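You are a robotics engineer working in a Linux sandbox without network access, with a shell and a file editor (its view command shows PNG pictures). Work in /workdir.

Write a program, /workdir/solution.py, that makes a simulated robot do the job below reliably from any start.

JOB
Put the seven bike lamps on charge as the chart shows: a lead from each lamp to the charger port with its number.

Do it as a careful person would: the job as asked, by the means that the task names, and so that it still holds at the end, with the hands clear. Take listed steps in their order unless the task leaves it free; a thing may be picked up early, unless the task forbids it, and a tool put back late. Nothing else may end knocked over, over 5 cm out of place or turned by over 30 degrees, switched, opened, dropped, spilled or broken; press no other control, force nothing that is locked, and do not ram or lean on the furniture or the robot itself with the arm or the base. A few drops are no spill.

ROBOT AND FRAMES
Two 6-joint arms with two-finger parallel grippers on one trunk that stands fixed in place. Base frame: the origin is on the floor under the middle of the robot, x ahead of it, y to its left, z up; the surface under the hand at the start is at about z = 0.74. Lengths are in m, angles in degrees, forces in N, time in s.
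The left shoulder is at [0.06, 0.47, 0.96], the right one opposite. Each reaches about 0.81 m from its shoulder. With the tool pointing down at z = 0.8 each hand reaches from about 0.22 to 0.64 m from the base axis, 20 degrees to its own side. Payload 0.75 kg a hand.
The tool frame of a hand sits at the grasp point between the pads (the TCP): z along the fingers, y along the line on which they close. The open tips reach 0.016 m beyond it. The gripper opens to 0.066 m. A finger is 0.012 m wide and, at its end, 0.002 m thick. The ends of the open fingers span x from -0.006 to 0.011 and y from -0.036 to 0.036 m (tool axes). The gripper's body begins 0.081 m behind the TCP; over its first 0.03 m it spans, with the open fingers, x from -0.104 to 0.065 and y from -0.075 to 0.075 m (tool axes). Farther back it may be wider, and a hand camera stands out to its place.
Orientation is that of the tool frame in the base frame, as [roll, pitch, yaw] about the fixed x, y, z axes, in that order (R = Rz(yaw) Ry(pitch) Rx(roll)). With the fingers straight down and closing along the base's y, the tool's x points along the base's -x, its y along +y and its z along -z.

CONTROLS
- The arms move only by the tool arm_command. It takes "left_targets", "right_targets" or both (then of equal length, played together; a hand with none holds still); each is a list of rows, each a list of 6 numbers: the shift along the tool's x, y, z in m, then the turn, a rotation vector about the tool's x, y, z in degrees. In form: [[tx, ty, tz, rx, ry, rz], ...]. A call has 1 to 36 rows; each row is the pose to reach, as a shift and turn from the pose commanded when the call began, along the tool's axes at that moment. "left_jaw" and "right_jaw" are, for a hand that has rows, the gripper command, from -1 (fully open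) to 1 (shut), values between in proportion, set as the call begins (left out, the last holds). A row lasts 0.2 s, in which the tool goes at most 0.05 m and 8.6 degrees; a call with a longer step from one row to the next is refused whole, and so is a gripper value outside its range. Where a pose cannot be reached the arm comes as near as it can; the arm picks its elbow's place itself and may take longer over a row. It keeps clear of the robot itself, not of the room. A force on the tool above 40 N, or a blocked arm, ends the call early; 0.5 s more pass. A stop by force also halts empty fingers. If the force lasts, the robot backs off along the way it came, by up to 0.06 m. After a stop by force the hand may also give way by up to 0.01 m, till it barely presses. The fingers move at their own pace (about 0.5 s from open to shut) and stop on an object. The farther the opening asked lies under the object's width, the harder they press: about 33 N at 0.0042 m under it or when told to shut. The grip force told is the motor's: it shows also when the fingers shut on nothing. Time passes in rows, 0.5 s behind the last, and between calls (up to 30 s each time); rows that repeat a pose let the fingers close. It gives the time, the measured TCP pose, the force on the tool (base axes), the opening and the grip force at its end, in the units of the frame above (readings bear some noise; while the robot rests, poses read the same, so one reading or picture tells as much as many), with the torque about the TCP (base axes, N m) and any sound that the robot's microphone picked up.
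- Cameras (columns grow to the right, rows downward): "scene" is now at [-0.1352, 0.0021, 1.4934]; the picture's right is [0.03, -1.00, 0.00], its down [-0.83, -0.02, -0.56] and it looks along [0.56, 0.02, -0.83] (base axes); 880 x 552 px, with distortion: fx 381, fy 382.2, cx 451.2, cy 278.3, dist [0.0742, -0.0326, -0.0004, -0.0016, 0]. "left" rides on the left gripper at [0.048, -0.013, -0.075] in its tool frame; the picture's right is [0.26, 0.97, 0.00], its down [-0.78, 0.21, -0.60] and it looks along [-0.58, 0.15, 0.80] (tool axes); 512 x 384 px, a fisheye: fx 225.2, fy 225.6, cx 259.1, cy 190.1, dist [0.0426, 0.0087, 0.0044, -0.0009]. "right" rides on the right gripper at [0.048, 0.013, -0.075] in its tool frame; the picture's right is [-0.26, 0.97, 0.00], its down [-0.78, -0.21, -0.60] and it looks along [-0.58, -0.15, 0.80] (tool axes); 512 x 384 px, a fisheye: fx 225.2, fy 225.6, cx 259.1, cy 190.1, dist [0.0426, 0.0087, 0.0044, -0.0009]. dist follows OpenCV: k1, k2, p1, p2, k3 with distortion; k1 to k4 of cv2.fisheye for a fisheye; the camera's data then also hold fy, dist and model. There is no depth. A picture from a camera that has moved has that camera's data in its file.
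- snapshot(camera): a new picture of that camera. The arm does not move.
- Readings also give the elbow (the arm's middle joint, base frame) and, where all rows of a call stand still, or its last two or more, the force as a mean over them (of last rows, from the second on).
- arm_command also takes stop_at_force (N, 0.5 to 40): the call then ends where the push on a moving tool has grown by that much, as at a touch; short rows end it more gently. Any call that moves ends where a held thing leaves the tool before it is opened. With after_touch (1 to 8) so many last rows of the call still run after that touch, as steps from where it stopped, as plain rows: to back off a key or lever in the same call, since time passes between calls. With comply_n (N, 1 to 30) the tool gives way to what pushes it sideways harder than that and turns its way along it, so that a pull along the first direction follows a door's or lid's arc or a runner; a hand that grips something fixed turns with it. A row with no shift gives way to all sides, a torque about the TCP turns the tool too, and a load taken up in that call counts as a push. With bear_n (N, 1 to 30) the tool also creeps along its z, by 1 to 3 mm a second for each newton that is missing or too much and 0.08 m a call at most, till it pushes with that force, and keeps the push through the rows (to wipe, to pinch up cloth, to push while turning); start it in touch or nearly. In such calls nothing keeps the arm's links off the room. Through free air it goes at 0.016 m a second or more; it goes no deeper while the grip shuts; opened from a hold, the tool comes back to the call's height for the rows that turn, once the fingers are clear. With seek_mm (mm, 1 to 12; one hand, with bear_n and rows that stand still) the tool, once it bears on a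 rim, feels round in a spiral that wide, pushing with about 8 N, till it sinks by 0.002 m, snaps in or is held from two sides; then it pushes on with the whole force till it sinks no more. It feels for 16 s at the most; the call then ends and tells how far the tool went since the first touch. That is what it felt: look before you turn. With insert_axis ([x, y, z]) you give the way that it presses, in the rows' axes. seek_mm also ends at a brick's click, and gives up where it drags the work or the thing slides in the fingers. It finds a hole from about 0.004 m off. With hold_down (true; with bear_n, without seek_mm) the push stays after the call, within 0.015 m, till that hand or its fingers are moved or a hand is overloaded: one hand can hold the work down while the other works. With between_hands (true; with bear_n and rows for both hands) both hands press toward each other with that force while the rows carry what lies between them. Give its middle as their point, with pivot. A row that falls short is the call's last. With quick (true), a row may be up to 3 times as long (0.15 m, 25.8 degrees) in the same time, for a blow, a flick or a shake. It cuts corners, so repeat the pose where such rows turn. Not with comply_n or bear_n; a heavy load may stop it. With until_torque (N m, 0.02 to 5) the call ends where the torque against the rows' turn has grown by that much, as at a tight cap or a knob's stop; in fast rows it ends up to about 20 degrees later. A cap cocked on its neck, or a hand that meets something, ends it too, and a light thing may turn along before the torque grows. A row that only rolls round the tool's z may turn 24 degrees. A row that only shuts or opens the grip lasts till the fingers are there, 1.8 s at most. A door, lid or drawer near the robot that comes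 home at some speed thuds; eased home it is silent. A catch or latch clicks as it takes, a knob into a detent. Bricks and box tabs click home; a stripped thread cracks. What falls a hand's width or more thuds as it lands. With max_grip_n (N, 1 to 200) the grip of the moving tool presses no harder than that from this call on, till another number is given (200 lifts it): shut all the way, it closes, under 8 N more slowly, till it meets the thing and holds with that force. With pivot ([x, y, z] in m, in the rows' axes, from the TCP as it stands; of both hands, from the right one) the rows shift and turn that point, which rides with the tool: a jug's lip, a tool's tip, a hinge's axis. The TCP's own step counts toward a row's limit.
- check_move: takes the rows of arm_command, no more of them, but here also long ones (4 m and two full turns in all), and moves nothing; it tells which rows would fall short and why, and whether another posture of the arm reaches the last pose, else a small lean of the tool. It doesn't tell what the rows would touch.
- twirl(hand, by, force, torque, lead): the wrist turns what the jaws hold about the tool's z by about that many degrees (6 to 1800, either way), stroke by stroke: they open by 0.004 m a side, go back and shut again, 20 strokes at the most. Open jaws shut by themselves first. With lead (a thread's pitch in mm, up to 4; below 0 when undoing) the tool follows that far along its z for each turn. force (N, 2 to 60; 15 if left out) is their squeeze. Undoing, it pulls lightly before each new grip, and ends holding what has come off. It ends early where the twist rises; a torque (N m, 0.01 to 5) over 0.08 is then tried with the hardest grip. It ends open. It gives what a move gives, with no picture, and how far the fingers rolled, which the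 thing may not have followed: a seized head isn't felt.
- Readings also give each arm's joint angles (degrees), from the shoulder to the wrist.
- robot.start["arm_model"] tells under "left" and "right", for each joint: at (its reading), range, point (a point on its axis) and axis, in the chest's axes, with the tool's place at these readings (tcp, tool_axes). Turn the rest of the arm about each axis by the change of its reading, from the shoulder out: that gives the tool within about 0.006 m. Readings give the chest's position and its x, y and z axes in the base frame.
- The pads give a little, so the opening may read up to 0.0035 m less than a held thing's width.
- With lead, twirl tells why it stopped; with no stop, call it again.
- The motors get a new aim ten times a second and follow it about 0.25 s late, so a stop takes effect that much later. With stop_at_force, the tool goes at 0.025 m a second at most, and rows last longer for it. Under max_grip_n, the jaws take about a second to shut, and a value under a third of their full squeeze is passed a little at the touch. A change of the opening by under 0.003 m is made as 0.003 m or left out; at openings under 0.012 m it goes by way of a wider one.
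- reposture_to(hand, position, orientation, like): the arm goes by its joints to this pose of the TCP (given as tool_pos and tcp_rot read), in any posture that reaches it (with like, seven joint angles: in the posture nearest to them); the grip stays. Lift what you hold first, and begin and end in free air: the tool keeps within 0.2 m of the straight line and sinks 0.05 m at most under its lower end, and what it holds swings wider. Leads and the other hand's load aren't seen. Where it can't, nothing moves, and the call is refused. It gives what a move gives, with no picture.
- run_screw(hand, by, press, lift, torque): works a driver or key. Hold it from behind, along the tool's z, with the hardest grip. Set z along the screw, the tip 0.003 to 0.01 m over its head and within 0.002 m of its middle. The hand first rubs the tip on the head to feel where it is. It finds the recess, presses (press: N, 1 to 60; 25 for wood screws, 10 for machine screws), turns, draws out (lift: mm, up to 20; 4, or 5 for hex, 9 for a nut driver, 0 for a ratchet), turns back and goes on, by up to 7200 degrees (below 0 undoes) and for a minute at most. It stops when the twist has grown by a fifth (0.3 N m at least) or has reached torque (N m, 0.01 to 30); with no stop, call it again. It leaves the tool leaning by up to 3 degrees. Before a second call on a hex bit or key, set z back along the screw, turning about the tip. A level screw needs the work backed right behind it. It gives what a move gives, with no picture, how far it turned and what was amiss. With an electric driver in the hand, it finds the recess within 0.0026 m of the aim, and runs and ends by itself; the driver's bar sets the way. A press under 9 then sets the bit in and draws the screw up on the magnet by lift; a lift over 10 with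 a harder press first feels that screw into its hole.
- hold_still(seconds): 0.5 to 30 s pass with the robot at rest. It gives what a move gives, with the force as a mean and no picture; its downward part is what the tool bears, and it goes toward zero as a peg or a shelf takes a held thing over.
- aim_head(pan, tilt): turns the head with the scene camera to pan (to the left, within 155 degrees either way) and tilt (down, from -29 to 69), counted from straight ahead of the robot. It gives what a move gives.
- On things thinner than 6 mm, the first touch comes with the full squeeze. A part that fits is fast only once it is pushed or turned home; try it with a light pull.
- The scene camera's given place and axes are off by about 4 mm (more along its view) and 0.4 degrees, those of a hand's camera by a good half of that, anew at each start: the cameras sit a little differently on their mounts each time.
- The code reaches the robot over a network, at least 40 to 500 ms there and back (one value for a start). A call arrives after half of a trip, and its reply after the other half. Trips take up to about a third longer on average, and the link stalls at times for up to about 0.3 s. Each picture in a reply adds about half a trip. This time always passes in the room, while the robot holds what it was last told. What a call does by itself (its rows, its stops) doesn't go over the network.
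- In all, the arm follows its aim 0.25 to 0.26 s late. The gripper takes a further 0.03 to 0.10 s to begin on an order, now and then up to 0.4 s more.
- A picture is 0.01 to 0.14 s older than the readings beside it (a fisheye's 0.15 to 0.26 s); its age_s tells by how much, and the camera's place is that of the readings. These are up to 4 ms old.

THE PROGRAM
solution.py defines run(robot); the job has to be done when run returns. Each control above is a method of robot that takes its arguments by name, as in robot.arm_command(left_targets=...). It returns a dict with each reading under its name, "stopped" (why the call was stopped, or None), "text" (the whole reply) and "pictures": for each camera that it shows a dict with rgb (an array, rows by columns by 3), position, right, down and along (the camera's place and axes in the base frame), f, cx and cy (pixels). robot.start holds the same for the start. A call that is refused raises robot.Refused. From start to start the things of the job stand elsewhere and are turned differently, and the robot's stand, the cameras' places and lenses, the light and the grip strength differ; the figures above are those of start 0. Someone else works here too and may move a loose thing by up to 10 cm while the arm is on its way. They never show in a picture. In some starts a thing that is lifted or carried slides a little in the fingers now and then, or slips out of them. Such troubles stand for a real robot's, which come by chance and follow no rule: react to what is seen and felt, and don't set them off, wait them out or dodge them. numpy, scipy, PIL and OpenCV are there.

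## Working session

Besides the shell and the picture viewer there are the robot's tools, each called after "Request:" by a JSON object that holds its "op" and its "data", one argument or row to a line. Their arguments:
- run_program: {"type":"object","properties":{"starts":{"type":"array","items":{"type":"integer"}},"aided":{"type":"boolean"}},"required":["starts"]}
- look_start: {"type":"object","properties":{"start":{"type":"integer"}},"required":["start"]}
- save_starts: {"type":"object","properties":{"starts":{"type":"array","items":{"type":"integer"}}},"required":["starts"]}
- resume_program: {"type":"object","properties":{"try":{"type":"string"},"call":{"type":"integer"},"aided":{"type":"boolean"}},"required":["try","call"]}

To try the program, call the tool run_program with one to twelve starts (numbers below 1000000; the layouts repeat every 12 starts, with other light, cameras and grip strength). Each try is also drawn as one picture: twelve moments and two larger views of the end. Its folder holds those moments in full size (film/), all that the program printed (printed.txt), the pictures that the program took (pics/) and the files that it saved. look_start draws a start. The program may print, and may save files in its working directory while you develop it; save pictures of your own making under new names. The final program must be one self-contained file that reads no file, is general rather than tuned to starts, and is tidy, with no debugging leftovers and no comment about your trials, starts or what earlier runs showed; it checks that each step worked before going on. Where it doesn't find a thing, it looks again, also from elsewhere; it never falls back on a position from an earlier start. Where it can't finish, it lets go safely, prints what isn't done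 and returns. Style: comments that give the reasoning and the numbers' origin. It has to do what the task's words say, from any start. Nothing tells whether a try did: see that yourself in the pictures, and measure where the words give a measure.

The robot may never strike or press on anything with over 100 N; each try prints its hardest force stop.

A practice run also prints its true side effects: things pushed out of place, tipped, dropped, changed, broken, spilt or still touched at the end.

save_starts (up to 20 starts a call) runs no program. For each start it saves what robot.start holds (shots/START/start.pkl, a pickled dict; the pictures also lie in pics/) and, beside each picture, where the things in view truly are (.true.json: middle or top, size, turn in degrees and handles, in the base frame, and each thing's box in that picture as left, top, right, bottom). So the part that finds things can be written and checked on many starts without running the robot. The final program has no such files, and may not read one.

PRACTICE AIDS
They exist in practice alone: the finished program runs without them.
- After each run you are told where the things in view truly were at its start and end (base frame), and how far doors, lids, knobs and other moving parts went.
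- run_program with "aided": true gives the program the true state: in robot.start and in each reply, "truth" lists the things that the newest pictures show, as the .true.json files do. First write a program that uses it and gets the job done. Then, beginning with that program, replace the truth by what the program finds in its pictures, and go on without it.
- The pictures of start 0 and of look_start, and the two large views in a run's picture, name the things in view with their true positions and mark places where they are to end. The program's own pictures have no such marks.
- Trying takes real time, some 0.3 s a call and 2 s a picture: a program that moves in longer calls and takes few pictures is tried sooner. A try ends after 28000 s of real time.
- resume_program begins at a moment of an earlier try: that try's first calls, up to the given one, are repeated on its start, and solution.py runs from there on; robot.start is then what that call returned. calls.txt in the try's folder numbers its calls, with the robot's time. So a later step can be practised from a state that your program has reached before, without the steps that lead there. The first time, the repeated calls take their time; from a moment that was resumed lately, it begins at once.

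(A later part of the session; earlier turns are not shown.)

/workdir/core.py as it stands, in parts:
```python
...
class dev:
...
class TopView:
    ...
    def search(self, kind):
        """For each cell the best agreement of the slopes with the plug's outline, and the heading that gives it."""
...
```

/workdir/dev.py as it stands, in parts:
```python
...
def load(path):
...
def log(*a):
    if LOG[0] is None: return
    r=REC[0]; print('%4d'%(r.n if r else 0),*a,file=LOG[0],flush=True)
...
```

```bash
cd /workdir && sed -i "s/out.append('sh'+K\[l.split('shift ')\[1\].strip()\])/out.append('sh'+[v for k,v in K.items() if k in l][0])/" summ.py && python summ.py 015 49 51 53 55 57 59
```

```text
start49 vvvvvvvvvv  ; room v shWw g16.8 lay v shS g12.0 lay  ; 96 R8: v g10.5 k b ! b  ; 148 Bw0: v g16.8 K!  ; 189 R10: v g10.5 K!  ; 221 Bw2: v g16.8 K!  ; 257 Bw1: v g16.8 K!  ; 290 R7: v g10.5 K!  ; 332 Bw3: v shBw g16.8 lay | v g16.8 K!  ; 396 R9: v shR g10.5 lay | v g10.2 K!  ; 460 S11: v g11.7 K!  ; 495 Ww5: v g16.8 k b b p rg b b p!  ; 565 Ww6: v g16.8 K!  ; 600 S12: v g12.0 k b b p rg ! b  ; 669 S13: v shS g11.7 lay | v shS g12.0 lay | v g0.0 | v shS g12.0 lay | v shS g11.7 lay | v g11.7 K!  ; 834 Ww4: v shWw g1.8 lay | v g16.8 k b b p k b k b ! b CHECK
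start51 vvvvvv  ; room v shWw g16.8 lay v shS g11.9 lay  ; room v shR g10.4 lay v shBw g16.8 lay  ; 106 R8: vvvv g10.4 K!  ; 149 Bw0: vvvv g16.8 k b b pp rg b ! b  ; 225 R10: v g10.4 K!  ; 264 Bw2: v g16.8 k b b pp rg b b pp rg b b pp rg b b pp rg lay | v g16.8 k b b pp rg b b p rg b b p rg b b p rg lay | vvvv g16.8 k b b pp rg b b pp rg b b pp rg b b p rg lay | v g16.8 k b b pp k b b p rg b b p rg b b p rg b b pp rg lay | v g16.8 k b b p!  ; 811 Bw1: v g16.8 K!  ; 850 R7: v g10.4 k b b pp rg b b p rg b b p rg b b pp rg lay | v g10.4 k b b pp!  ; 1033 Bw3: v shBw g16.8 lay | v g16.8 K!  ; 1088 R9: v shR g10.4 lay | v shR g5.2 lay | v g10.4 K!  ; 1178 S11: v g11.9 K!  ; 1215 Ww5: v g16.8 K!  ; 1252 Ww6: v g16.8 k b b p!  ; 1304 S12: v g11.9 K!  ; 1345 S13: v shS g11.9 lay | v shS g11.9 lay | v g11.9 K!  ; 1431 Ww4: v g16.8 k ! b CHECK DOUBTFUL black wide 0
start53 vvvvvv  ; room v shWw g16.7 lay v shS g11.9 lay  ; room v shS g11.9 lay v shWw g16.7 lay  ; 120 Bw2: v g16.7 K!  ; 155 R10: v g10.3 K!  ; 193 Bw0: v g16.7 k b b pp rg b b pp rg b b pp rg b b pp rg lay | vv shBw g17.8 lay | vvvv g16.7 k b b pp k b b pp rg b b pp rg b b pp rg b b pp rg lay | v g16.7 k b b pp rg ! b  ; 602 R8: v g10.5 K!  ; 642 R9: v shR g2.4 lay | v shR g10.5 lay | vvvv shR g10.5 lay | v g10.5 K!  ; 746 Bw3: v shBw g16.7 lay | v shBw g17.0 lay | v g19.2 TIP lay | vv g17.0 k b ! b  ; 859 Bw1: vvvvvvvvv g16.7 K!  ; 918 R7: v g10.5 k K!  ; 985 S11: vvv shS g2.2 lay | v shS g11.9 lay | v g11.9 K!  ; 1079 Ww5: vvvvv g17.0 k b | v shWw nohover | v shWw nohover | v shWw nohover | v shWw g12.7 lay | v shWw nohover | v shWw nohover | v shWw nohover PUT OFF a white wide plug would not go in  ; 1182 Ww6: v | vvvvvvvvvvvvvvvvvvvvvv PUT OFF a white wide plug was not found again  ; 1278 S13: v shS g11.9 lay | v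 shS g11.9 lay | v g11.9 K!  ; 1374 Ww4: vvvv shWw g2.2 lay | vvv g16.7 K! CHECK DOUBTFUL black wide 3 DOUBTFUL black wide 1  ; room vvvvvv shWw g11.9 TIP lay  ; 1509 Ww5:
start55 vvvvvvvvvv  ; room v shWw g16.8 lay v shS g11.9 lay  ; room v shBw g16.8 lay  ; 129 R8: vv g10.5 K!  ; 168 Bw0: vv g16.8 K!  ; 220 R10: v g10.5 K!  ; 267 Bw2: v g16.8 k b b pp rg b rg b b pp rg b b pp rg lay | v g16.8 k b b pp rg b b pp rg b b pp | vvvvvvvvvvvvvvvvvvvvvv PUT OFF a black wide plug was not found again  ; 587 Bw1: v g16.8 K!  ; 626 R7: v g10.5 k b b pp rg b b pp rg b b pp rg b b pp rg lay | v g10.1 k b b pp rg b b pp rg b b pp rg b b pp rg lay | v g10.1 K!  ; 998 Bw3: vvvv shBw g16.8 lay | vvvv g16.8 K!  ; 1080 R9: v shR g10.5 lay | v g10.5 k b ! b  ; 1165 S11: v shS g11.9 lay | v shS g11.9 lay | thud v g0.0 | v g11.9 K!  ; 1290 Ww5: v shWw g10.5 lay pop | CHECK DOUBTFUL black wide 3 DOUBTFUL black wide 1 DOUBTFUL black wide 0 vv shWw PUT OFF a white wide plug lies out of reach  ; 1358 Ww6: v g16.8 k b b pp!  ; 1426 S12: v g11.9 k b b K!  ; 1499 S13: v shS g11.9 lay | v g11.9 K!  ; 1567 Ww4: v shWw g2.4 lay | vvv g16.8 k b b pp! rg b rg b b p rg b rg lay |
start57 vvvvvv  ; room v shWw g16.8 lay v shS g4.2 lay  ; 86 R8: v g10.6 K!  ; 122 Bw0: v g16.8 k b b pp rg b b pp rg b b p!  ; 221 R10: v g10.4 K!  ; 255 Bw2: v g16.8 k b b pp rg b | vvvvvvvvv nohover | vvvvvvvvvvvvvvv nohover | vvvvvvvvvvvvvvv nohover | vvvvvvvvvvvvvvv nohover | vvvvvvvvvvvvvvv nohover | vvvvvvvvvvvvvvv nohover | vvvvvvvvvvvvvvv nohover PUT OFF a black wide plug would not go in  ; 762 Bw3: v shBw g16.8 lay | v g16.8 K!  ; 829 R9: v shR g10.6 lay | v g10.4 K!  ; 893 Bw1: v g16.8 K!  ; 937 R7: v g10.4 k b b pp rg b b pp rg b b pp | v shR g0.0 | v shR g0.0 | v shR g1.8 lay | v g10.4 k b b pp rg b b pp rg b b pp rg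 b b pp rg lay | v g10.4 K!  ; 1283 Ww6: v g16.8 k b b pp rg b b pp rg b b pp rg b b pp rg lay | v g16.8 K!  ; 1475 S12: v shS g4.0 lay | v shS g2.2 lay | v g12.0 k b ! b  ; 1571 S11: v g12.0 K!  ; 1607 Ww5: v g16.8 K!  ; 1647 S13: v shS g11.8 lay | v g12.0 K!  ; 1711 Ww4: v shWw g2.2 lay | v g16.8 K! CHECK DOUBTFUL black wide 0  ; 1799 Bw2:
start59 vvvvvv  ; room v shWw g16.8 lay v shS g12.1 lay  ; 73 Bw2: v g16.8 K!  ; 105 R10: v g10.5 k b ! b  ; 152 R9: v g10.5 K!  ; 182 Bw3: v shBw g14.4 TIP lay | v g0.0 | v g0.0 shBw g0.0 | v g0.0 shBw g0.0 | v g0.0 shBw g0.0 | v g0.0 shBw g0.0 | v g0.0 shBw g0.0 | v g0.0 shBw g0.0 PUT OFF a black wide plug would not go in  ; 401 Bw0: vv nohover | v g0.0 | v g17.2 k b b p k k lay | v g0.0 shBw g17.2 lay | v g17.2 k b b p k b b pp k lay | v g0.0 | v g17.2 k b b pp | v shBw nohover PUT OFF a black wide plug would not go in  ; room vvvvvv shBw nohover vvvvvvvvvvvvvvvvvvvvvv PUT OFF a black wide plug was not found again  ; room v shBw g16.8 lay v shR g10.5 lay  ; 921 S11: v g11.7 k k b b pp rg b b pp rg ! b  ; 1026 Ww5: v g16.8 k b b pp rg b b p!  ; room v shBw g16.8 lay v shR g10.9 lay  ; 1121 Ww6: v g16.8 K!  ; 1157 S12: v shS g2.0 lay | v g11.7 K!  ; room vv shBw g16.8 lay pop v shR g10.5 lay  ; 1249 S13: CHECK DOUBTFUL small flat 12 v shS g11.7 lay | v shS g11.7 lay | v g12.1 K!  ; 1358 Ww4: v shWw g0.0 | v shWw g0.0 | v g0.0 | v g0.0 shWw g0.0 | v shWw g0.0 | v g0.0 | v g0.0 shWw g0.0 | v g0.0 shWw g0.0 PUT OFF a white wide plug would not go in CHECK  ; room v shR g10.5 lay vvvvvvvvvvvvvvvvvvvvvv shBw nohover vvvvvvvvvvvvvvvvvvvvvv PUT OFF a black wide plug was not found again  ; 1704 Ww4:
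```

```bash
cd /workdir && awk '/== connect black wide socket 2 attempt 0/,/== connect black wide socket 1 attempt 0/' runs/015_start51/log.txt | grep -v ' view \| clear \|lean ' | cut -c1-170 | head -120
```

```text
 163 == connect black wide socket 2 attempt 0 t 264.6 real 1006
 165    moved black wide [447.3  40.2   6.8] [446.3  49.4 -57.4]
 167 hover left black wide Grip(toe=np.float64(0.008), opening=0.032, lean=20, backward=False) match 0.83 [ 0.3 -0.   0.1] at [446.6  49.4 -57.4] [3, 4, 5, 6, 17, 18, 19,
 170 take off [ 0.3  1.8 -0. ] dz -0.1 gap 16.8
 173    held black wide match 0.78 [ 0.3  0.   0.   1.  -0.5]
 173   see [23.6 -3.1  3. ] [6, 7, 9, 16, 20] t 280.4
 177    held black wide match 0.73 [ 0.   0.1 -0.1 -0.2  0.1]
 177   see [ 0.9 -1.9 -1. ] [4, 5, 6, 9, 19, 20] t 285.8
 178   SEEK no [-3.7 -0.5 -0.5] 17.7s
 179   BEAR 15 no [-4.  -0.5 -0.2] [-25.8, 15.2, -0.7] 2.2s
 180   BEAR 23 no [-4.2 -0.4  0.1] [-26.2, 13.2, 4.9] 2.2s
 181    STOP left stopped in row 2 (left hand): the force on the tool changed by as much as was asked; the commanded pose now li
 182   press 18 True [-4.4 -1.1  1. ] [-24.4, 6.7, 2.7]
 183    STOP left stopped in row 6 (left hand): the arm was blocked; the commanded pose is now the measured one
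 183   press 24 True [-4.3  0.1  1. ] [1.1, -1.6, 4.6]
 184    held black wide match 0.77 [-0.3  0.1 -0.1 -1.1  0.4]
 184   see [-4.2  0.2  0.2] [5, 6, 9, 19] t 314.1
 187   sitting black wide 2 match 0.75 [ 4.1  0.7  0.  -1.  -1.2]
 190   regrip gap 17.1 [ 3.9  0.  10.6]
 191   BEAR 15 no [-5.9  0.7  1.6] [-16.7, 12.6, 12.0] 2.2s
 192    STOP left stopped in row 4 (left hand): the force on the tool passed its limit at 40 N (the readings are from after the 
 192   BEAR 23 no [-6.1  0.8  3.1] [-1.3, 1.0, 3.3] 1.2s
 193   press 18 True [-6.6 -0.4  3.4] [-29.7, 12.0, 5.4]
 194    STOP left stopped in row 6 (left hand): the arm was blocked; the commanded pose is now the measured one
 194   press 24 True [-6.7  0.5  3.5] [2.8, -3.6, 4.6]
 197   sitting black wide 2 match 0.75 [ 4.4  0.3 -0.  -1.8  0.8]
 200   regrip gap 16.8 [ 9.   0.  16.7]
 201   BEAR 15 no [-5.5  0.2  1.2] [-20.2, 17.4, 14.5] 2.1s
 202    STOP left stopped in row 3 (left hand): the force on the tool passed its limit at 40 N (the readings are from after the 
 202   BEAR 23 no [-7.3 -0.2  2.6] [4.3, -6.6, 3.1] 1.2s
 203   press 18 True [-7.5 -1.3  2.6] [-22.3, 5.3, 1.6]
 204    STOP left stopped in row 7 (left hand): the arm was blocked; the commanded pose is now the measured one
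 204   press 24 True [-7.9 -0.4  2.3] [2.4, -5.0, 3.4]
 207   sitting black wide 2 match 0.73 [ 4.1  1.  -0.1 -1.5 -2.3]
 210   regrip gap 16.8 [ 2.8  0.  12.2]
 211   BEAR 15 no [-5.9  1.3  2.4] [-14.3, 9.9, 14.5] 2.1s
 212    STOP left stopped in row 3 (left hand): the force on the tool passed its limit at 42 N (the readings are from after the 
 212   BEAR 23 no [-5.8  1.1  2.8] [1.3, -1.8, 3.1] 1.2s
 213   press 18 True [-6.1 -0.1  3. ] [-27.9, 11.0, 5.8]
 214    STOP left stopped in row 6 (left hand): the arm was blocked; the commanded pose is now the measured one
 214   press 24 True [-5.8  0.7  3. ] [3.7, -5.0, 3.9]
 217   sitting black wide 2 match 0.73 [ 5.   0.1 -0.  -1.5  0.7]
 220   regrip gap 17.1 [ 4.6  0.  13.7]
 221   pull 1 [-2.6 -0.1 -0.4]
 222   pull 5 [20.2 10.1  4. ]
 222 spot 2.0 [396.   26.    0.3] None
 227 == connect black wide socket 2 attempt 1 t 379.9 real 1441
 229    moved black wide [396.   26.    0.3] [416.8  35.1 -51.6]
 231 hover left black wide Grip(toe=np.float64(0.008), opening=0.032, lean=20, backward=False) match 0.83 [-0.2  0.2 -0.8] at [416.5  35.3 -52.5] [4, 5, 6, 18, 19, 20]
 234 take off [ 0.8  8.2 -0. ] dz -0.3 gap 16.8
 237    held black wide match 0.78 [ 0.8 -0.1  0.   1.4 -0.2]
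 237   see [22.8 -1.6 -0.5] [2, 6, 7, 9, 16, 20] t 394.8
 241    held black wide match 0.74 [-0.   0.  -0.1  0.1 -0.1]
 241   see [ 2.7 -2.9 -0.4] [4, 5, 6, 9, 16, 19, 20] t 399.8
 242   SEEK no [-4.8 -0.1  0.9] 17.7s
 243   BEAR 15 no [-5.  -0.3  1.2] [-27.4, 20.7, 1.4] 2.2s
 244    STOP left stopped in row 4 (left hand): the force on the tool passed its limit at 40 N (the readings are from after the 
 244   BEAR 23 no [-4.8  0.1  1.3] [2.1, -4.5, 4.6] 1.3s
 245   press 18 True [-5.1 -1.   1.6] [-27.6, 9.8, 5.9]
 246    STOP left stopped in row 6 (left hand): the arm was blocked; the commanded pose is now the measured one
 246   press 24 True [-4.9 -0.1  1.4] [4.0, -6.1, 3.8]
 247    held black wide match 0.75 [-0.5  0.1 -0.  -2.3  0.2]
 247   see [-4.6 -0.   0.1] [5, 6, 9, 16, 19] t 426.2
 250   sitting black wide 2 match 0.73 [ 3.7  0.2  0.  -1.4  1.8]
 253   regrip gap 17.1 [ 1.3 -0.   9.3]
 254   BEAR 15 no [-6.4 -0.4  1.7] [-17.9, 14.6, 10.5] 2.2s
 255    STOP left stopped in row 3 (left hand): the force on the tool passed its limit at 40 N (the readings are from after the 
 255   BEAR 23 no [-6.6 -0.3  3. ] [1.4, -3.2, 5.4] 1.1s
 256   press 18 True [-7.3 -1.8  4.5] [-28.3, 11.4, 5.8]
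 260   sitting black wide 2 match 0.72 [ 4.7  0.1 -0.1 -2.1  2.8]
 263   regrip gap 16.8 [ 5.3 -0.  11.7]
 264   BEAR 15 no [-5.1 -0.6  0.8] [-15.4, 11.9, 15.9] 2.2s
 265    STOP left stopped in row 3 (left hand): the force on the tool passed its limit at 42 N (the readings are from after the 
 265   BEAR 23 no [-4.9 -0.7  1.1] [1.9, -3.5, 5.4] 1.1s
 266   press 18 True [-5.3 -1.9  1.5] [-28.4, 11.8, 5.0]
 270   sitting black wide 2 match 0.74 [ 5.   0.2 -0.  -1.6  2.3]
 273   regrip gap 17.1 [ 5.3  0.  12. ]
 274   BEAR 15 no [-4.8 -0.2  1.8] [-18.5, 15.2, 14.7] 2.2s
 275    STOP left stopped in row 3 (left hand): the force on the tool passed its limit at 40 N (the readings are from after the 
 275   BEAR 23 no [-4.7 -0.4  2.4] [1.8, -2.2, 4.3] 1.1s
 276   press 18 True [-4.8 -1.6  2.7] [-29.4, 13.4, 5.3]
 280   sitting black wide 2 match 0.76 [ 5.5  0.  -0.  -1.7  2.1]
 283   regrip gap 17.1 [ 5.9  0.  11.7]
 284   pull 1 [ 3.9  2.2 -0.1]
 284 spot 2.2 [360.   14.    0.3] None
 289 == connect black wide socket 2 attempt 2 t 490.5 real 1820
 298    moved black wide [360.   14.    0.3] [389.9  17.9 -47.9]
 301 hover left black wide Grip(toe=np.float64(0.008), opening=0.032, lean=20, backward=False) match 0.80 [ 0.2 -0.2  0.1] at [390.1  17.7 -47.8] [5, 6, 11, 19, 20]
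 304 take off [-2.1  4.4  1.1] dz -0.4 gap 16.8
 307    held black wide match 0.84 [ 0.2 -0.1 -0.2  0.9  0.4]
 307   see [25.3 -3.6  1.6] [6, 9, 16, 20] t 518.8
 311    held black wide match 0.82 [-0.   0.1 -0.   0.3 -0.2]
 311   see [ 2.4 -1.5  0.2] [4, 5, 6, 9, 19, 20] t 524.0
 312   SEEK no [-4.6  0.5  0.5] 17.7s
 313   BEAR 15 no [-4.7  0.3  0.9] [-22.9, 13.5, 4.4] 2.2s
 314    STOP left stopped in row 3 (left hand): the force on the tool passed its limit at 40 N (the readings are from after the 
 314   BEAR 23 no [-4.4  0.7  0.9] [1.7, -1.9, 3.5] 1.2s
 315   press 18 True [-4.7 -0.5  1.1] [-20.8, 2.8, 3.1]
 316    STOP left stopped in row 6 (left hand): the arm was blocked; the commanded pose is now the measured one
 316   press 24 True [-4.7  0.4  1.1] [3.2, -4.9, 4.5]
 317    held black wide match 0.75 [ 0.   0.3 -0.1 -1.2  0.4]
 317   see [-5.  -0.   0.3] [4, 5, 6, 9, 19] t 550.3
 320   sitting black wide 2 match 0.73 [ 4.1  0.7  0.  -1.2 -2.3]
 323   regrip gap 16.8 [ 7.1  0.  13.7]
 324   BEAR 15 no [-5.9  1.2  2.4] [-15.0, 10.5, 16.1] 2.1s
 325    STOP left stopped in row 3 (left hand): the force on the tool passed its limit at 40 N (the readings are from after the 
 325   BEAR 23 no [-6.   1.1  3.2] [0.4, -1.0, 5.2] 1.2s
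 326   press 18 True [-6.2 -0.2  3.2] [-20.6, 3.1, 3.8]
 327    STOP left stopped in row 6 (left hand): the arm was blocked; the commanded pose is now the measured one
 327   press 24 True [-6.2  1.   3.2] [2.0, -2.7, 4.0]
 330   sitting black wide 2 match 0.75 [ 4.9  0.2 -0.1 -1.7  0.9]
 333   regrip gap 16.8 [ 5.7  0.  12.8]
 334   BEAR 15 no [-4.8  0.1  2.6] [-18.1, 15.6, 13.3] 2.2s
 335    STOP left stopped in row 3 (left hand): the force on the tool passed its limit at 40 N (the readings are from after the 
 335   BEAR 23 no [-4.8 -0.1  3.2] [1.4, -3.6, 5.4] 1.1s
 336   press 18 True [-5.5 -1.2  3.7] [-21.4, 2.8, 8.3]
 337    STOP left stopped in row 6 (left hand): the arm was blocked; the commanded pose is now the measured one
 337   press 24 True [-5.  -0.4  3.4] [3.7, -4.7, 3.7]
 340   sitting black wide 2 match 0.74 [ 5.8 -0.  -0.  -1.7  2. ]
 343   regrip gap 16.8 [ 5.8 -0.  10.5]
```

```bash
cd /workdir && awk '/== connect round socket 7 attempt 0/,/== connect black wide socket 3 attempt 0/' runs/015_start55/log.txt | grep -v ' view \| clear \|lean \| held ' | cut -c1-150 | head -80; echo; awk '/== connect black wide socket 2 attempt 4/,/== connect black wide socket 1 attempt 0/' runs/015_start51/log.txt | grep -v ' view \| clear \|lean ' | cut -c1-150 | head -30
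```

```text
 318 == connect round socket 7 attempt 0 t 626.4 real 2499
 320    moved round [394.5 325.2  23.9] [401.9 307.4  67.8]
 322 hover left round Grip(toe=np.float64(0.0058127834118519), opening=0.025800000000000003, lean=14, backward=False) match 0.80 [ 0.1 -0.2 -0.6] at [
 325 take off [ 0.3 -1.3  0.2] dz -0.3 gap 10.5
 328   see [22.9  0.6 -1.3] [7, 9] t 646.8
 332   see [ 2.5 -1.9  0.2] [9] t 653.0
 333   SEEK no [-7.1 -0.   2. ] 18.2s
 334   BEAR 15 no [-7.1 -0.1  2.1] [-18.8, 0.1, 6.7] 2.5s
 335   BEAR 23 no [-8.2  0.   3.3] [-27.7, 1.5, 7.5] 2.5s
 336    STOP left stopped in row 2 (left hand): the force on the tool changed by as much as was asked; the commanded pose now li
 337   press 18 True [-8.3 -0.2  3.4] [-21.3, -1.0, 3.4]
 338   press 24 True [-9.3 -0.3  3.9] [-25.1, -0.4, 2.0]
 340   see [-6.2  0.4  3.4] [9] t 687.1
 343   sitting round 7 match 0.75 [ 3.4  0.1 -0.  -1.3 -0.4]
 346   regrip gap 10.1 [ 2.2 -0.  11.6]
 347   BEAR 15 no [-7.1  0.1  2.5] [-16.9, 2.3, 16.8] 2.4s
 348   BEAR 23 no [-11.4  -0.    6.3] [-27.4, 4.1, 14.5] 2.5s
 349    STOP left stopped in row 3 (left hand): the force on the tool changed by as much as was asked; the commanded pose now li
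 350   press 18 True [-13.   -0.4   7.2] [-20.3, 0.2, -2.2]
 351   press 24 True [-13.3  -0.5   7.1] [-26.6, 0.3, 0.0]
 355   sitting round 7 match 0.76 [ 3.7 -0.2 -0.  -1.  -0.6]
 358   regrip gap 10.1 [ 1.3  0.  14.1]
 359   BEAR 15 no [-6.2  0.3  1.7] [-18.6, 4.8, 14.2] 2.5s
 360   BEAR 23 no [-10.3   0.1   5.5] [-27.1, 7.3, 14.8] 2.4s
 361    STOP left stopped in row 2 (left hand): the force on the tool changed by as much as was asked; the commanded pose now li
 362   press 18 True [-12.   -0.1   6.5] [-22.7, 1.9, 1.3]
 363   press 24 True [-12.9  -0.3   6.4] [-26.8, 0.5, 6.6]
 367   sitting round 7 match 0.75 [ 2.9 -0.2 -0.  -1.2 -0.3]
 370   regrip gap 10.1 [ 2.3 -0.  12.2]
 371   BEAR 15 no [-7.9 -0.1  2.4] [-18.1, 2.8, 14.2] 2.5s
 372   BEAR 23 no [-12.3  -0.4   6.1] [-25.9, 4.7, 14.4] 2.5s
 373    STOP left stopped in row 2 (left hand): the force on the tool changed by as much as was asked; the commanded pose now li
 374   press 18 True [-14.   -0.6   7.1] [-25.9, 0.7, 7.6]
 375   press 24 True [-14.1  -0.7   7.1] [-30.4, 0.7, 8.4]
 379   sitting round 7 match 0.77 [ 3.5 -0.2  0.  -1.1 -0.4]
 382   regrip gap 10.1 [ 3.6 -0.  11.9]
 383   pull 1 [-5.3  0.3 -1.5]
 384   pull 5 [-4.7  0.3 -3.5]
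 385   pull 9 [12.3  5.2  2.8]
 385 spot 2.8 [348.  62.   0.] None
 390 == connect round socket 7 attempt 1 t 788.7 real 3708
 392    moved black wide [502.8  43.4   0. ] [ 391.7 -149.5  -38.6]
 392    moved round [348.  62.   0.] [352.7  91.6  39. ]
 394 hover left round Grip(toe=np.float64(0.0058127834118519), opening=0.025800000000000003, lean=14, backward=False) match 0.82 [-0.8 -0.3 -0.5] at [
 397 take off [-0.3 -5.4  0.2] dz -0.2 gap 10.1
 400   see [21.5 -0.9 -1.9] [7, 9] t 808.7
 404   see [ 2.8 -2.9  0.1] [9] t 814.1
 405   SEEK no [-8.4  0.2  1.4] 16.7s
 406   BEAR 15 no [-9.2 -0.1  3.3] [-17.2, 1.8, 11.8] 2.5s
 407   BEAR 23 no [-11.5  -0.4   5.5] [-28.8, 5.2, 12.9] 2.4s
 408    STOP left stopped in row 2 (left hand): the force on the tool changed by as much as was asked; the commanded pose now li
 409   press 18 True [-11.6  -0.5   5.7] [-25.3, 1.2, 9.0]
 410   press 24 True [-11.3  -0.5   5.7] [-33.3, 3.2, 3.5]
 412   see [-9.5  0.3  3.3] [9] t 846.6
 415   sitting round 7 match 0.80 [ 1.3 -0.3  0.  -1.1 -0.4]
 418   regrip gap 10.1 [ 3.3 -0.   9.9]
 419   BEAR 15 no [-9.5  0.2  2. ] [-16.2, 3.4, 16.0] 2.5s
 420   BEAR 23 no [-12.7   0.3   4.8] [-29.8, 4.9, 17.3] 2.5s
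 421    STOP left stopped in row 2 (left hand): the force on the tool passed its limit at 44 N (the readings are from after the 
 422   press 18 True [-12.4   0.1   4.9] [-32.0, 3.2, 9.3]
 423   press 24 True [-12.3   0.    5. ] [-32.1, 1.6, 8.7]
 427   sitting round 7 match 0.79 [ 1.2 -0.2  0.  -1.1  0.1]
 430   regrip gap 10.1 [ 3.5 -0.  10.1]
 431   BEAR 15 no [-9.1 -0.2  1.9] [-18.2, 3.1, 15.5] 2.5s
 432   BEAR 23 no [-12.7  -0.4   5. ] [-29.2, 5.1, 16.9] 2.5s
 433    STOP left stopped in row 2 (left hand): the force on the tool changed by as much as was asked; the commanded pose now li
 434   press 18 True [-12.4  -0.5   4.9] [-27.9, 2.2, 6.8]
 435   press 24 True [-12.4  -0.6   5. ] [-31.6, 2.1, 8.3]
 439   sitting round 7 match 0.79 [ 1.5 -0.1  0.  -1.1 -0.2]
 442   regrip gap 10.1 [ 1.4 -0.   9.6]
 443   BEAR 15 no [-9.  -0.   1.8] [-17.1, 2.4, 14.8] 2.4s
 444   BEAR 23 no [-13.6  -0.3   5.3] [-27.2, 4.8, 15.9] 2.5s
 445    STOP left stopped in row 2 (left hand): the force on the tool changed by as much as was asked; the commanded pose now li
 446   press 18 True [-14.1  -0.5   5.6] [-20.5, -0.1, 6.2]
 447   press 24 True [-14.1  -0.5   5.7] [-31.8, 0.4, 6.1]
 451   sitting round 7 match 0.77 [ 1.3 -0.1  0.  -1.1 -0.4]
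 454   regrip gap 10.1 [2.6 0.  9.7]
 455   pull 1 [-7.7  0.5 -1.7]
 456   pull 5 [-6.8  0.3 -3.8]
 457   pull 9 [7.5 3.7 0.1]

 435 == connect black wide socket 2 attempt 4 t 760.4 real 3462
 437    moved black wide [408.   26.    0.3] [411.6  30.  -28.2]
 439 hover left black wide Grip(toe=np.float64(0.008), opening=0.032, lean=20, backward=False) match 0.81 [ 0.3 -0.2 -0. ] at [411.9  29.8 -28.2] [3, 
 442 take off [-1.4  1.3  0.8] dz -0.3 gap 16.8
 445    held black wide match 0.84 [-0.1 -0.  -0.1  1.1 -0.1]
 445   see [24.7 -2.2  0.7] [6, 9, 16, 20] t 773.8
 449    held black wide match 0.81 [ 0.   0.1  0.1 -1.4  0.1]
 449   see [ 2.6 -1.7  0.4] [5, 6, 9, 19, 20] t 778.9
 450   SEEK no [-5.1 -0.3  0.6] 17.8s
 451   BEAR 15 no [-5.1 -0.5  0.5] [-25.7, 19.1, 3.8] 2.2s
 452   BEAR 23 no [-5.3 -0.6  0.7] [-31.8, 22.2, 6.8] 2.1s
 453    STOP left stopped in row 2 (left hand): the force on the tool passed its limit at 40 N (the readings are from after the 
 454    HEARD snap
 454   press 18 True [-10.   -1.3   1.8] [-17.9, 1.3, 3.3]
 458   sitting black wide 2 match 0.78 [ 0.3  0.2 -0.  -1.4  0.6]
 460 plan [('b', 0.34, 2), ('b', -0.14, 4), ('w', -0.05, 6), ('w', -0.28, 7), ('w', 0.5, 5)]
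 460 == connect black wide socket 1 attempt 0 t 811.1 real 3763
```

```bash
cd /workdir && cat > /tmp/k.py <<'E'
import glob,re,sys,collections
import numpy as np
rows=[]
for d in sorted(glob.glob('runs/015_*')):
    n=int(d.split('start')[-1])
    if n%2==0: continue
    last=None
    for l in open(d+'/log.txt'):
        m=re.search(r'== connect (.*) socket (\d+)',l)
        if m: kind,sock=m[1],int(m[2])
        m=re.search(r' see \[([^\]]*)\]',l) or re.search(r'again \[([^\]]*)\]',l)
        if m: last=np.array(m[1].split(),float)
        m=re.search(r'SEEK (\w+) \[([^\]]*)\] ([\d.]+)s',l)
        if m: rows.append((sock,n,kind[0]+kind[-1],m[1],last,np.array(m[2].split(),float),float(m[3])))
for s in range(14):
    print(s,' '.join('%d:%s%.0fs(%.1f,%.1f>%.1f)'%(r[1],'K' if r[3]=='snap' else '-',r[6],r[4][1],r[4][2],r[5][0]) for r in rows if r[0]==s))
E
python /tmp/k.py; cat dev.py | head -60
```

```text
0 49:K14s(-2.6,-0.0>-8.5) 51:-18s(-1.5,-0.3>-4.2) 53:-19s(-2.1,-0.3>-6.4) 53:-18s(-1.6,0.1>-2.9) 53:-15s(-0.8,-1.7>-4.4) 53:-18s(-2.8,-0.6>-5.1) 55:K19s(-1.0,0.4>-9.0) 57:-18s(-1.9,-0.0>-3.1) 59:-18s(-2.9,0.2>-5.8) 59:-18s(-1.6,-0.9>-16.4) 59:-18s(-3.9,1.1>-16.0) 59:-18s(0.5,-3.7>-4.3) 59:-18s(-1.0,-0.6>-5.1) 59:-18s(-1.4,2.3>-7.1) 59:-18s(1.3,-6.4>-5.9)
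1 49:K5s(-0.8,1.4>-8.4) 51:K14s(-2.6,-0.4>-7.8) 53:K6s(-4.1,0.1>-8.7) 55:K5s(-1.3,-0.3>-8.6) 57:K16s(-2.6,0.8>-8.2)
2 49:K6s(-1.8,-1.3>-8.1) 51:-18s(-1.9,-1.0>-3.7) 51:-18s(-2.9,-0.4>-4.8) 51:-18s(-1.5,0.2>-4.6) 51:-18s(-2.1,0.9>-2.6) 51:-18s(-1.5,0.1>-4.6) 51:-18s(-1.7,0.4>-5.1) 53:K11s(-3.1,-0.5>-8.9) 55:-18s(0.3,-3.3>-6.1) 55:-18s(-3.0,-0.8>-6.0) 57:-18s(-1.1,-1.2>-3.4) 59:K8s(-1.3,-0.5>-8.3)
3 49:K11s(-3.1,0.8>-7.8) 51:K6s(-2.3,-0.7>-8.5) 53:-18s(-1.2,-0.6>-3.4) 55:K6s(-3.1,-0.8>-8.5) 57:K6s(-3.5,0.1>-8.2)
4 49:-10s(1.2,-0.5>-2.9) 49:-10s(1.7,-0.3>-4.8) 49:-18s(1.9,1.0>-4.4) 51:-18s(1.9,0.8>-3.2) 53:K5s(1.5,0.2>-9.3) 55:-16s(2.5,1.3>-5.1) 57:K8s(1.9,0.4>-8.1)
5 49:-18s(1.5,-0.5>-4.2) 51:K14s(1.8,-0.0>-7.2) 53:-17s(2.4,0.6>-8.6) 57:K12s(1.8,-0.4>-8.6) 59:-14s(2.9,-0.7>-4.7)
6 49:K9s(0.9,0.0>-6.6) 51:-18s(2.4,-1.0>-4.0) 55:-18s(2.0,0.8>-4.9) 57:-18s(2.1,0.9>-4.6) 57:K15s(1.3,-0.7>-7.7) 59:K14s(2.0,-0.4>-8.8)
7 49:K14s(-1.5,-1.1>-8.4) 51:-11s(-1.5,-0.3>-6.4) 51:-18s(-2.2,0.8>-8.2) 53:-18s(-2.5,-2.4>-1.9) 53:K8s(-1.0,-0.9>-8.4) 55:-18s(-1.9,0.2>-7.1) 55:-17s(-2.9,0.1>-8.4) 55:K16s(-1.7,-0.1>-9.0) 57:-18s(-1.8,1.2>-7.0) 57:-16s(-2.1,0.5>-6.8) 57:K11s(-1.0,0.9>-9.9)
8 49:-18s(-1.3,0.9>-7.1) 51:K11s(-1.9,-0.6>-9.3) 53:K13s(-2.7,-0.4>-10.0) 55:K6s(-2.2,-0.9>-8.2) 57:K6s(-2.2,0.0>-9.5)
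9 49:K8s(-1.1,0.6>-8.7) 51:K8s(-1.1,-0.2>-9.7) 53:K4s(-2.6,-0.4>-10.0) 55:-18s(-2.2,0.3>-6.0) 57:K5s(-1.5,-0.9>-9.3) 59:K5s(-1.4,-0.8>-9.5)
10 49:K4s(-2.5,-0.2>-9.4) 51:K14s(-2.4,0.8>-8.9) 53:K11s(-2.4,1.7>-9.5) 55:K17s(-1.9,1.4>-8.9) 57:K6s(-1.9,1.0>-8.8) 59:-18s(-1.0,-1.2>-7.6)
11 49:K8s(1.7,0.4>-6.5) 51:K12s(2.4,-0.0>-6.8) 53:K8s(2.0,-0.1>-6.4) 55:K10s(2.6,-0.2>-7.5) 57:K8s(3.0,-0.2>-6.6) 59:-18s(3.2,-0.5>-0.1) 59:-6s(2.2,-0.3>-3.1)
12 49:-18s(2.8,-0.6>-3.9) 51:K16s(2.7,0.5>-7.3) 55:-18s(2.3,1.0>-1.6) 55:K6s(0.7,-0.8>-7.2) 57:-18s(3.1,0.3>-4.1) 59:K14s(2.4,-0.8>-7.2)
13 49:K6s(2.4,-0.7>-6.5) 51:K7s(2.7,1.1>-6.8) 53:K18s(2.5,-0.2>-5.9) 55:K8s(2.1,-0.7>-7.4) 57:K4s(1.3,-0.0>-6.9) 59:K14s(2.2,0.2>-6.3)
"""Development only: records every call and reply, and can replay an earlier record up to a call."""
import pickle, time
class Stop(BaseException): pass
def load(path):
    out=[]
    import glob
    for name in sorted(glob.glob(path+'/rec*.pkl')):
        with open(name,'rb') as f:
            while True:
                try: out.append(pickle.load(f))
                except Exception: break
    return out
class Refused(Exception): pass
class Recorder:
    def __init__(s,robot,replay=None,upto=10**9,save=True):
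        s.robot=robot; s.old=load(replay) if replay else None; s.upto=upto if replay else 0; s.n=0; s.k=0
        s.Refused=robot.Refused if robot else Refused
        s.start=s.old[0][2] if replay else robot.start
        s.f=open('rec.pkl','wb') if save else None; s.put(('start',{},s.start,0))
    def put(s,e):
        if s.f: pickle.dump(e,s.f); s.f.flush()
    def __getattr__(s,name):
        def call(**k):
            if s.n<s.upto:
                s.k+=1
                if s.k>=len(s.old): raise Stop()
                e=s.old[s.k]
                if e[0]!=name: print('REPLAY MISMATCH',s.k,name,e[0]); raise Stop()
                s.put(e); s.n+=1
                if isinstance(e[2],str): raise s.Refused(e[2])
                return e[2]
            if s.robot is None: raise Stop()
            t=time.time(); s.n+=1
            try: r=getattr(s.robot,name)(**k)
            except s.Refused as x:
                s.put((name,k,str(x),0)); raise
            s.put((name,k,r,time.time()-t)); return r
        return call

import numpy as np
np.set_printoptions(precision=1,suppress=True,linewidth=220)
REC=[None]; LOG=[None]
def log(*a):
    if LOG[0] is None: return
    r=REC[0]; print('%4d'%(r.n if r else 0),*a,file=LOG[0],flush=True)
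def begin(robot,**k):
    LOG[0]=open('log.txt','w'); REC[0]=Recorder(robot,**k); return REC[0]
T0=time.time()
def real(): return int(time.time()-T0)
def start_number():
    import os
    try: return int(os.getcwd().split('start')[-1])
    except ValueError: return 0
```

```bash
cd /workdir && python - <<'E'
import dev,re,collections
L=dev.load('runs/015_start51')
for i,(name,kw,r,s) in enumerate(L):
    if name=='arm_command' and 'seek_mm' in kw:
        t=r['text']
        t=re.sub(r'(left|right)_(tool_pos|tcp_rot|finger_gap|grip_force|joint angles|elbow|torque): [^\n]*\n','',t)
        t=re.sub(r'(chest|head)[^\n]*\n?','',t)
        print(i,t.replace('\n',' | ')[:520])
E
```

```text
97 time: 145.9 | left_wrist_force: [-2.2, 0.2, 1.7] | left_mean force: [-12.1, 2.98, 2.19] | right_wrist_force: [-0.5, -0.3, 0.3] | right_mean force: [-0.01, 0.02, -0.1] | left joints allow a turn about the tool's z of: [200.0, -150.0] | the left tool went since the first touch: [0.0058, -0.0004, 0.0008] | heard: snap | stopped in row 3 (left hand): it sank and bears again, or is held from two sides; the commanded pose is now the measured one
123 time: 196.3 | left_wrist_force: [-9.8, -0.6, 2.7] | left_mean force: [-12.58, 5.05, 1.3] | right_wrist_force: [-0.1, 0.7, -1.0] | right_mean force: [-0.05, -0.02, -0.12] | left joints allow a turn about the tool's z of: [220.0, -120.0] | the left tool went since the first touch: [0.0032, -0.0001, 0.0017] | 
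158 time: 260.6 | left_wrist_force: [-1.0, 1.7, 1.5] | left_mean force: [-12.56, 4.71, 2.23] | right_wrist_force: [-0.7, -0.1, -0.2] | right_mean force: [-0.05, -0.01, -0.01] | left joints allow a turn about the tool's z of: [220.0, -130.0] | the left tool went since the first touch: [0.0076, -0.0005, 0.0011] | heard: snap | stops so far: 1, the hardest at 40 N | stopped in row 3 (left hand): it sank and bears again, or is held from two sides; the commanded pose is now the measured one
178 time: 303.5 | left_wrist_force: [-17.4, 8.9, -3.3] | left_mean force: [-13.71, 6.24, 2.03] | right_wrist_force: [-0.7, 1.0, -0.3] | right_mean force: [-0.05, 0.01, 0.0] | left joints allow a turn about the tool's z of: [220.0, -120.0] | the left tool went since the first touch: [0.0033, 0.0, 0.0012] | stops so far: 1, the hardest at 40 N
242 time: 417.5 | left_wrist_force: [-13.8, 4.6, 1.4] | left_mean force: [-13.99, 7.2, 1.64] | right_wrist_force: [-1.1, 0.0, -0.7] | right_mean force: [0.06, 0.01, 0.08] | left joints allow a turn about the tool's z of: [230.0, -120.0] | the left tool went since the first touch: [0.0042, -0.0005, 0.0011] | stops so far: 8, the hardest at 42 N
312 time: 541.7 | left_wrist_force: [-10.1, 0.1, 3.5] | left_mean force: [-13.54, 6.67, 1.74] | right_wrist_force: [0.5, 0.4, -1.0] | right_mean force: [1.12, 0.42, -0.45] | left joints allow a turn about the tool's z of: [220.0, -120.0] | the left tool went since the first touch: [0.0038, 0.0005, 0.0007] | stops so far: 13, the hardest at 42 N
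374 time: 650.6 | left_wrist_force: [-24.3, 19.9, -3.2] | left_mean force: [-14.21, 8.81, -0.69] | right_wrist_force: [-0.4, 0.2, 0.8] | right_mean force: [0.09, 0.04, 0.02] | left joints allow a turn about the tool's z of: [220.0, -120.0] | the left tool went since the first touch: [0.002, -0.0006, 0.0023] | stops so far: 20, the hardest at 42 N
387 time: 685.8 | left_wrist_force: [-11.1, 1.8, 7.4] | left_mean force: [-13.69, 6.86, 1.9] | right_wrist_force: [-0.6, -0.4, 0.3] | right_mean force: [-0.03, -0.04, 0.0] | left joints allow a turn about the tool's z of: [230.0, -120.0] | the left tool went since the first touch: [0.004, -0.0004, 0.0008] | stops so far: 22, the hardest at 43 N
450 time: 796.7 | left_wrist_force: [-8.0, 0.0, 8.1] | left_mean force: [-13.76, 7.37, 3.59] | right_wrist_force: [-0.4, -0.5, 0.2] | right_mean force: [0.04, 0.02, 0.0] | left joints allow a turn about the tool's z of: [230.0, -120.0] | the left tool went since the first touch: [0.0041, 0.0003, 0.0006] | stops so far: 27, the hardest at 43 N
475 time: 846.6 | left_wrist_force: [0.4, -0.6, 0.5] | left_mean force: [-13.35, 6.59, 1.68] | right_wrist_force: [0.1, -0.8, 0.0] | right_mean force: [0.03, 0.07, 0.0] | left joints allow a turn about the tool's z of: [220.0, -130.0] | the left tool went since the first touch: [0.0066, -0.0001, 0.0003] | heard: snap | stops so far: 28, the hardest at 43 N | stopped in row 3 (left hand): it sank and bears again, or is held from two sides; the commanded pose is now the measured one
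496 time: 886.5 | left_wrist_force: [-1.8, -1.0, 4.3] | left_mean force: [-13.15, 1.87, 1.48] | right_wrist_force: [-0.1, 0.3, -0.5] | right_mean force: [-0.05, 0.03, 0.07] | left joints allow a turn about the tool's z of: [190.0, -160.0] | the left tool went since the first touch: [0.0055, -0.0008, 0.0005] | stops so far: 28, the hardest at 43 N | stopped in row 3 (left hand): it sank and bears again, or is held from two sides; the commanded pose is now the measured one
566 time: 1015.3 | left_wrist_force: [-10.6, 0.9, -1.1] | left_mean force: [-12.53, 1.63, 1.48] | right_wrist_force: [-0.6, -0.3, 0.2] | right_mean force: [-0.01, 0.03, 0.04] | left joints allow a turn about the tool's z of: [200.0, -150.0] | the left tool went since the first touch: [0.0035, -0.0005, -0.0014] | stops so far: 28, the hardest at 43 N
606 time: 1084.1 | left_wrist_force: [-5.1, 7.8, -2.2] | left_mean force: [-11.95, 8.68, 4.21] | right_wrist_force: [0.2, 0.7, -0.4] | right_mean force: [1.5, 0.72, -0.68] | left joints allow a turn about the tool's z of: [230.0, -110.0] | the left tool went since the first touch: [0.0075, 0.0, 0.0004] | heard: snap | stops so far: 28, the hardest at 43 N | stopped in row 3 (left hand): it sank and bears again, or is held from two sides; the commanded pose is now the measured one
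656 time: 1174.3 | left_wrist_force: [-2.1, 0.6, 3.0] | left_mean force: [-11.76, 4.06, 5.44] | right_wrist_force: [2.3, 0.5, 1.5] | right_mean force: [0.99, 0.42, -0.56] | left joints allow a turn about the tool's z of: [210.0, -130.0] | the left tool went since the first touch: [0.007, -0.0003, 0.0] | heard: snap | stops so far: 28, the hardest at 43 N | stopped in row 3 (left hand): it sank and bears again, or is held from two sides; the commanded pose is now the measured one
677 time: 1211.5 | left_wrist_force: [-0.3, -0.9, 0.0] | left_mean force: [1.3, -0.6, -0.58] | right_wrist_force: [-2.5, -2.3, 1.3] | right_mean force: [-12.92, -4.37, 2.67] | right joints allow a turn about the tool's z of: [130.0, -210.0] | the right tool went since the first touch: [0.0056, 0.0003, 0.0008] | heard: snap | stops so far: 28, the hardest at 43 N | stopped in row 3 (right hand): it sank and bears again, or is held from two sides; the commanded pose is now the measured one
697 time: 1247.6 | left_wrist_force: [0.6, -0.3, 0.2] | left_mean force: [0.6, -0.07, -0.02] | right_wrist_force: [-6.2, -6.2, -1.7] | right_mean force: [-14.09, -6.79, 2.3] | right joints allow a turn about the tool's z of: [120.0, -220.0] | the right tool went since the first touch: [0.0072, -0.0003, 0.0009] | heard: snap | stops so far: 28, the hardest at 43 N | stopped in row 3 (right hand): it sank and bears again, or is held from two sides; the commanded pose is now the measured one
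717 time: 1290.4 | left_wrist_force: [0.3, 0.3, 0.8] | left_mean force: [0.11, -0.07, -0.04] | right_wrist_force: [-14.9, -2.1, 6.2] | right_mean force: [-14.02, -5.77, 2.17] | right joints allow a turn about the tool's z of: [130.0, -220.0] | the right tool went since the first touch: [0.0031, -0.0005, 0.0004] | stops so far: 28, the hardest at 43 N
741 time: 1340.8 | left_wrist_force: [-0.5, -0.4, -0.2] | left_mean force: [0.01, 0.04, 0.02] | right_wrist_force: [-3.2, -0.9, 5.5] | right_mean force: [-12.94, -3.58, 2.78] | right joints allow a turn about the tool's z of: [130.0, -210.0] | the right tool went since the first touch: [0.007, 0.002, 0.0022] | heard: snap | stops so far: 29, the hardest at 43 N | stopped in row 3 (right hand): it sank and bears again, or is held from two sides; the commanded pose is now the measured one
791 time: 1426.8 | left_wrist_force: [0.3, -0.2, 0.1] | left_mean force: [1.22, -0.6, -0.75] | right_wrist_force: [-2.8, -0.6, 4.3] | right_mean force: [-12.27, -2.68, 1.96] | right joints allow a turn about the tool's z of: [140.0, -200.0] | the right tool went since the first touch: [0.0068, 0.0018, 0.0013] | heard: snap | stops so far: 29, the hardest at 43 N | stopped in row 3 (right hand): it sank and bears again, or is held from two sides; the commanded pose is now the measured one
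811 time: 1473.2 | left_wrist_force: [1.2, 0.4, 0.0] | left_mean force: [0.47, -0.06, -0.08] | right_wrist_force: [-14.2, -0.9, -2.2] | right_mean force: [-13.96, -5.71, 2.13] | right joints allow a turn about the tool's z of: [120.0, -220.0] | the right tool went since the first touch: [0.0037, -0.0009, 0.001] | stops so far: 29, the hardest at 43 N
```

```bash
cd /workdir && python - <<'E'
import dev,re,collections,numpy as np
L=dev.load('runs/015_start51')
def show(a,b):
  for i in range(a,b):
    name,kw,r,s=L[i]
    if name!='arm_command': print(i,name); continue
    side='left' if 'left_targets' in kw else 'right'
    o={k:v for k,v in kw.items() if 'targets' not in k and k!='insert_axis'}
    print(i,'t%.1f'%r['time'],len(kw[side+'_targets']),o,np.array(r[side+'_tool_pos'])*1000,np.array(r[side+'_tcp_rot']),'F',r[side+'_wrist_force'],'T',r[side+'_torque'],'g',r[side+'_grip_force'],r.get('heard',''),(r['stopped'] or '')[:0])
show(172,197); print(); show(446,457)
E
```

```text
172 t280.4 5 {} [469.9  34.5 783.9] [-179.8   22.2  177.4] F [-3.9, 4.0, 1.3] T [-0.08, 0.02, 0.0] g 33.1  
173 snapshot
174 t282.2 5 {} [478.5  33.6 785.3] [180.   23.6 177.9] F [-3.9, 5.0, 0.8] T [-0.08, 0.01, -0.01] g 33.0  
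175 t284.4 8 {} [487.6  32.3 787. ] [179.9  23.8 178. ] F [-3.3, 5.7, 1.0] T [-0.08, -0.08, -0.06] g 33.3  
176 t285.8 4 {} [492.3  32.8 787.4] [180.   23.9 177.9] F [-4.2, 6.3, 1.4] T [-0.05, -0.1, -0.03] g 32.8  
177 snapshot
178 t303.5 3 {'bear_n': 14, 'seek_mm': 3} [499.4  31.9 788.2] [177.4  19.6 176.7] F [-17.4, 8.9, -3.3] T [-0.04, 0.08, 0.1] g 32.9  
179 t305.7 8 {'bear_n': 15} [500.1  31.8 788.1] [176.9  18.8 176.8] F [-25.8, 15.2, -0.7] T [-0.04, 0.16, 0.15] g 32.8  
180 t307.9 8 {'bear_n': 23} [500.7  31.6 788. ] [176.5  18.2 177. ] F [-26.2, 13.2, 4.9] T [0.19, 0.29, 0.32] g 32.8  
181 t308.9 3 {'stop_at_force': 0.5} [500.3  30.9 788.1] [176.5  18.3 177. ] F [3.2, -5.5, 3.4] T [-0.07, -0.01, -0.02] g 32.9  
182 t312.4 15 {} [501.   32.3 787.2] [176.5  17.9 177.1] F [-24.4, 6.7, 2.7] T [-0.09, 0.21, 0.07] g 32.9  
183 t314.1 15 {} [501.1  31.  787.2] [176.3  17.7 177.3] F [1.1, -1.6, 4.6] T [-0.21, -0.16, -0.03] g 32.9  
184 snapshot
185 t315.6 3 {'left_jaw': 0.24242424242424243} [501.1  31.5 787.1] [176.3  17.5 177.2] F [0.0, 0.8, -0.6] T [-0.03, -0.05, -0.01] g 0.1  
186 t317.2 5 {} [499.3  32.1 826.7] [176.4  17.1 177. ] F [0.3, -0.7, -2.2] T [-0.04, -0.09, -0.01] g 0.2  
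187 snapshot
188 t318.8 4 {} [499.8  34.5 795.9] [180.   22.  177.4] F [3.1, -4.0, -2.2] T [0.0, 0.06, 0.05] g 0.0  
189 t320.2 4 {} [499.7  33.  784.8] [-179.6   22.3  177.4] F [0.3, -1.1, 1.0] T [0.07, 0.12, 0.03] g 0.0  
190 t321.6 3 {'left_jaw': 1.0} [499.1  32.1 784.6] [-179.6   22.4  177.3] F [-0.7, 1.2, 2.1] T [-0.05, 0.01, 0.01] g 33.3  
191 t323.8 8 {'bear_n': 15} [500.9  31.1 783.3] [179.   20.9 177.6] F [-16.7, 12.6, 12.0] T [0.24, 0.05, 0.27] g 32.8  
192 t325.0 8 {'bear_n': 23} [501.5  30.9 782. ] [178.5  20.2 177.8] F [-1.3, 1.0, 3.3] T [-0.06, 0.04, 0.05] g 33.0  
193 t328.6 15 {} [502.3  31.9 781.8] [177.9  19.6 178. ] F [-29.7, 12.0, 5.4] T [0.11, 0.1, 0.1] g 32.7  
194 t330.2 15 {} [502.5  31.  781.8] [177.6  19.5 177.9] F [2.8, -3.6, 4.6] T [-0.08, 0.08, 0.02] g 33.2  
195 t331.4 3 {'left_jaw': 0.24242424242424243} [502.3  31.3 781.5] [177.7  19.4 177.9] F [0.2, -0.7, -0.2] T [-0.01, -0.08, -0.02] g 0.1  
196 t333.0 5 {} [502.1  33.5 820.9] [177.4  19.3 178. ] F [1.3, -0.2, -1.9] T [-0.06, -0.08, 0.01] g 0.1  

446 t775.5 5 {} [482.2  33.1 786.4] [-179.7   23.4  177.4] F [-3.6, 5.2, 1.6] T [-0.07, -0.04, -0.01] g 32.8  
447 t777.5 7 {} [489.8  33.6 786.9] [-179.6   23.7  177.4] F [-4.3, 5.6, 0.8] T [-0.05, -0.06, -0.05] g 33.0  
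448 t778.9 4 {} [492.7  32.6 786.1] [-179.5   23.7  177.7] F [-5.0, 5.6, 0.5] T [-0.07, -0.1, -0.06] g 33.3  
449 snapshot
450 t796.7 3 {'bear_n': 14, 'seek_mm': 3} [502.4  31.4 786.7] [178.2  20.7 177.2] F [-8.0, 0.0, 8.1] T [0.16, 0.14, 0.21] g 32.9  
451 t798.9 8 {'bear_n': 15} [502.8  31.6 786.9] [177.7  19.8 177. ] F [-25.7, 19.1, 3.8] T [0.05, 0.08, 0.1] g 33.2  
452 t801.0 8 {'bear_n': 23} [503.3  31.6 786.8] [177.3  19.3 177.2] F [-31.8, 22.2, 6.8] T [0.15, 0.13, 0.19] g 32.9  
453 t802.0 3 {'stop_at_force': 0.5} [503.1  31.  787. ] [177.2  19.2 177.2] F [2.1, -3.4, 4.6] T [0.04, 0.02, 0.03] g 33.0  
454 t805.6 15 {} [508.1  32.2 785.7] [177.   19.6 177.1] F [-17.9, 1.3, 3.3] T [0.17, 0.21, 0.01] g 33.2 snap 
455 t807.2 5 {} [507.8  31.3 785.5] [177.3  19.7 177. ] F [2.5, -3.2, 7.2] T [0.1, 0.08, 0.0] g 32.9  
456 t808.4 3 {'left_jaw': 0.24242424242424243} [507.3  32.4 781.2] [177.3  19.5 177. ] F [2.9, -3.9, 0.6] T [0.14, 0.04, 0.01] g 0.1  
```

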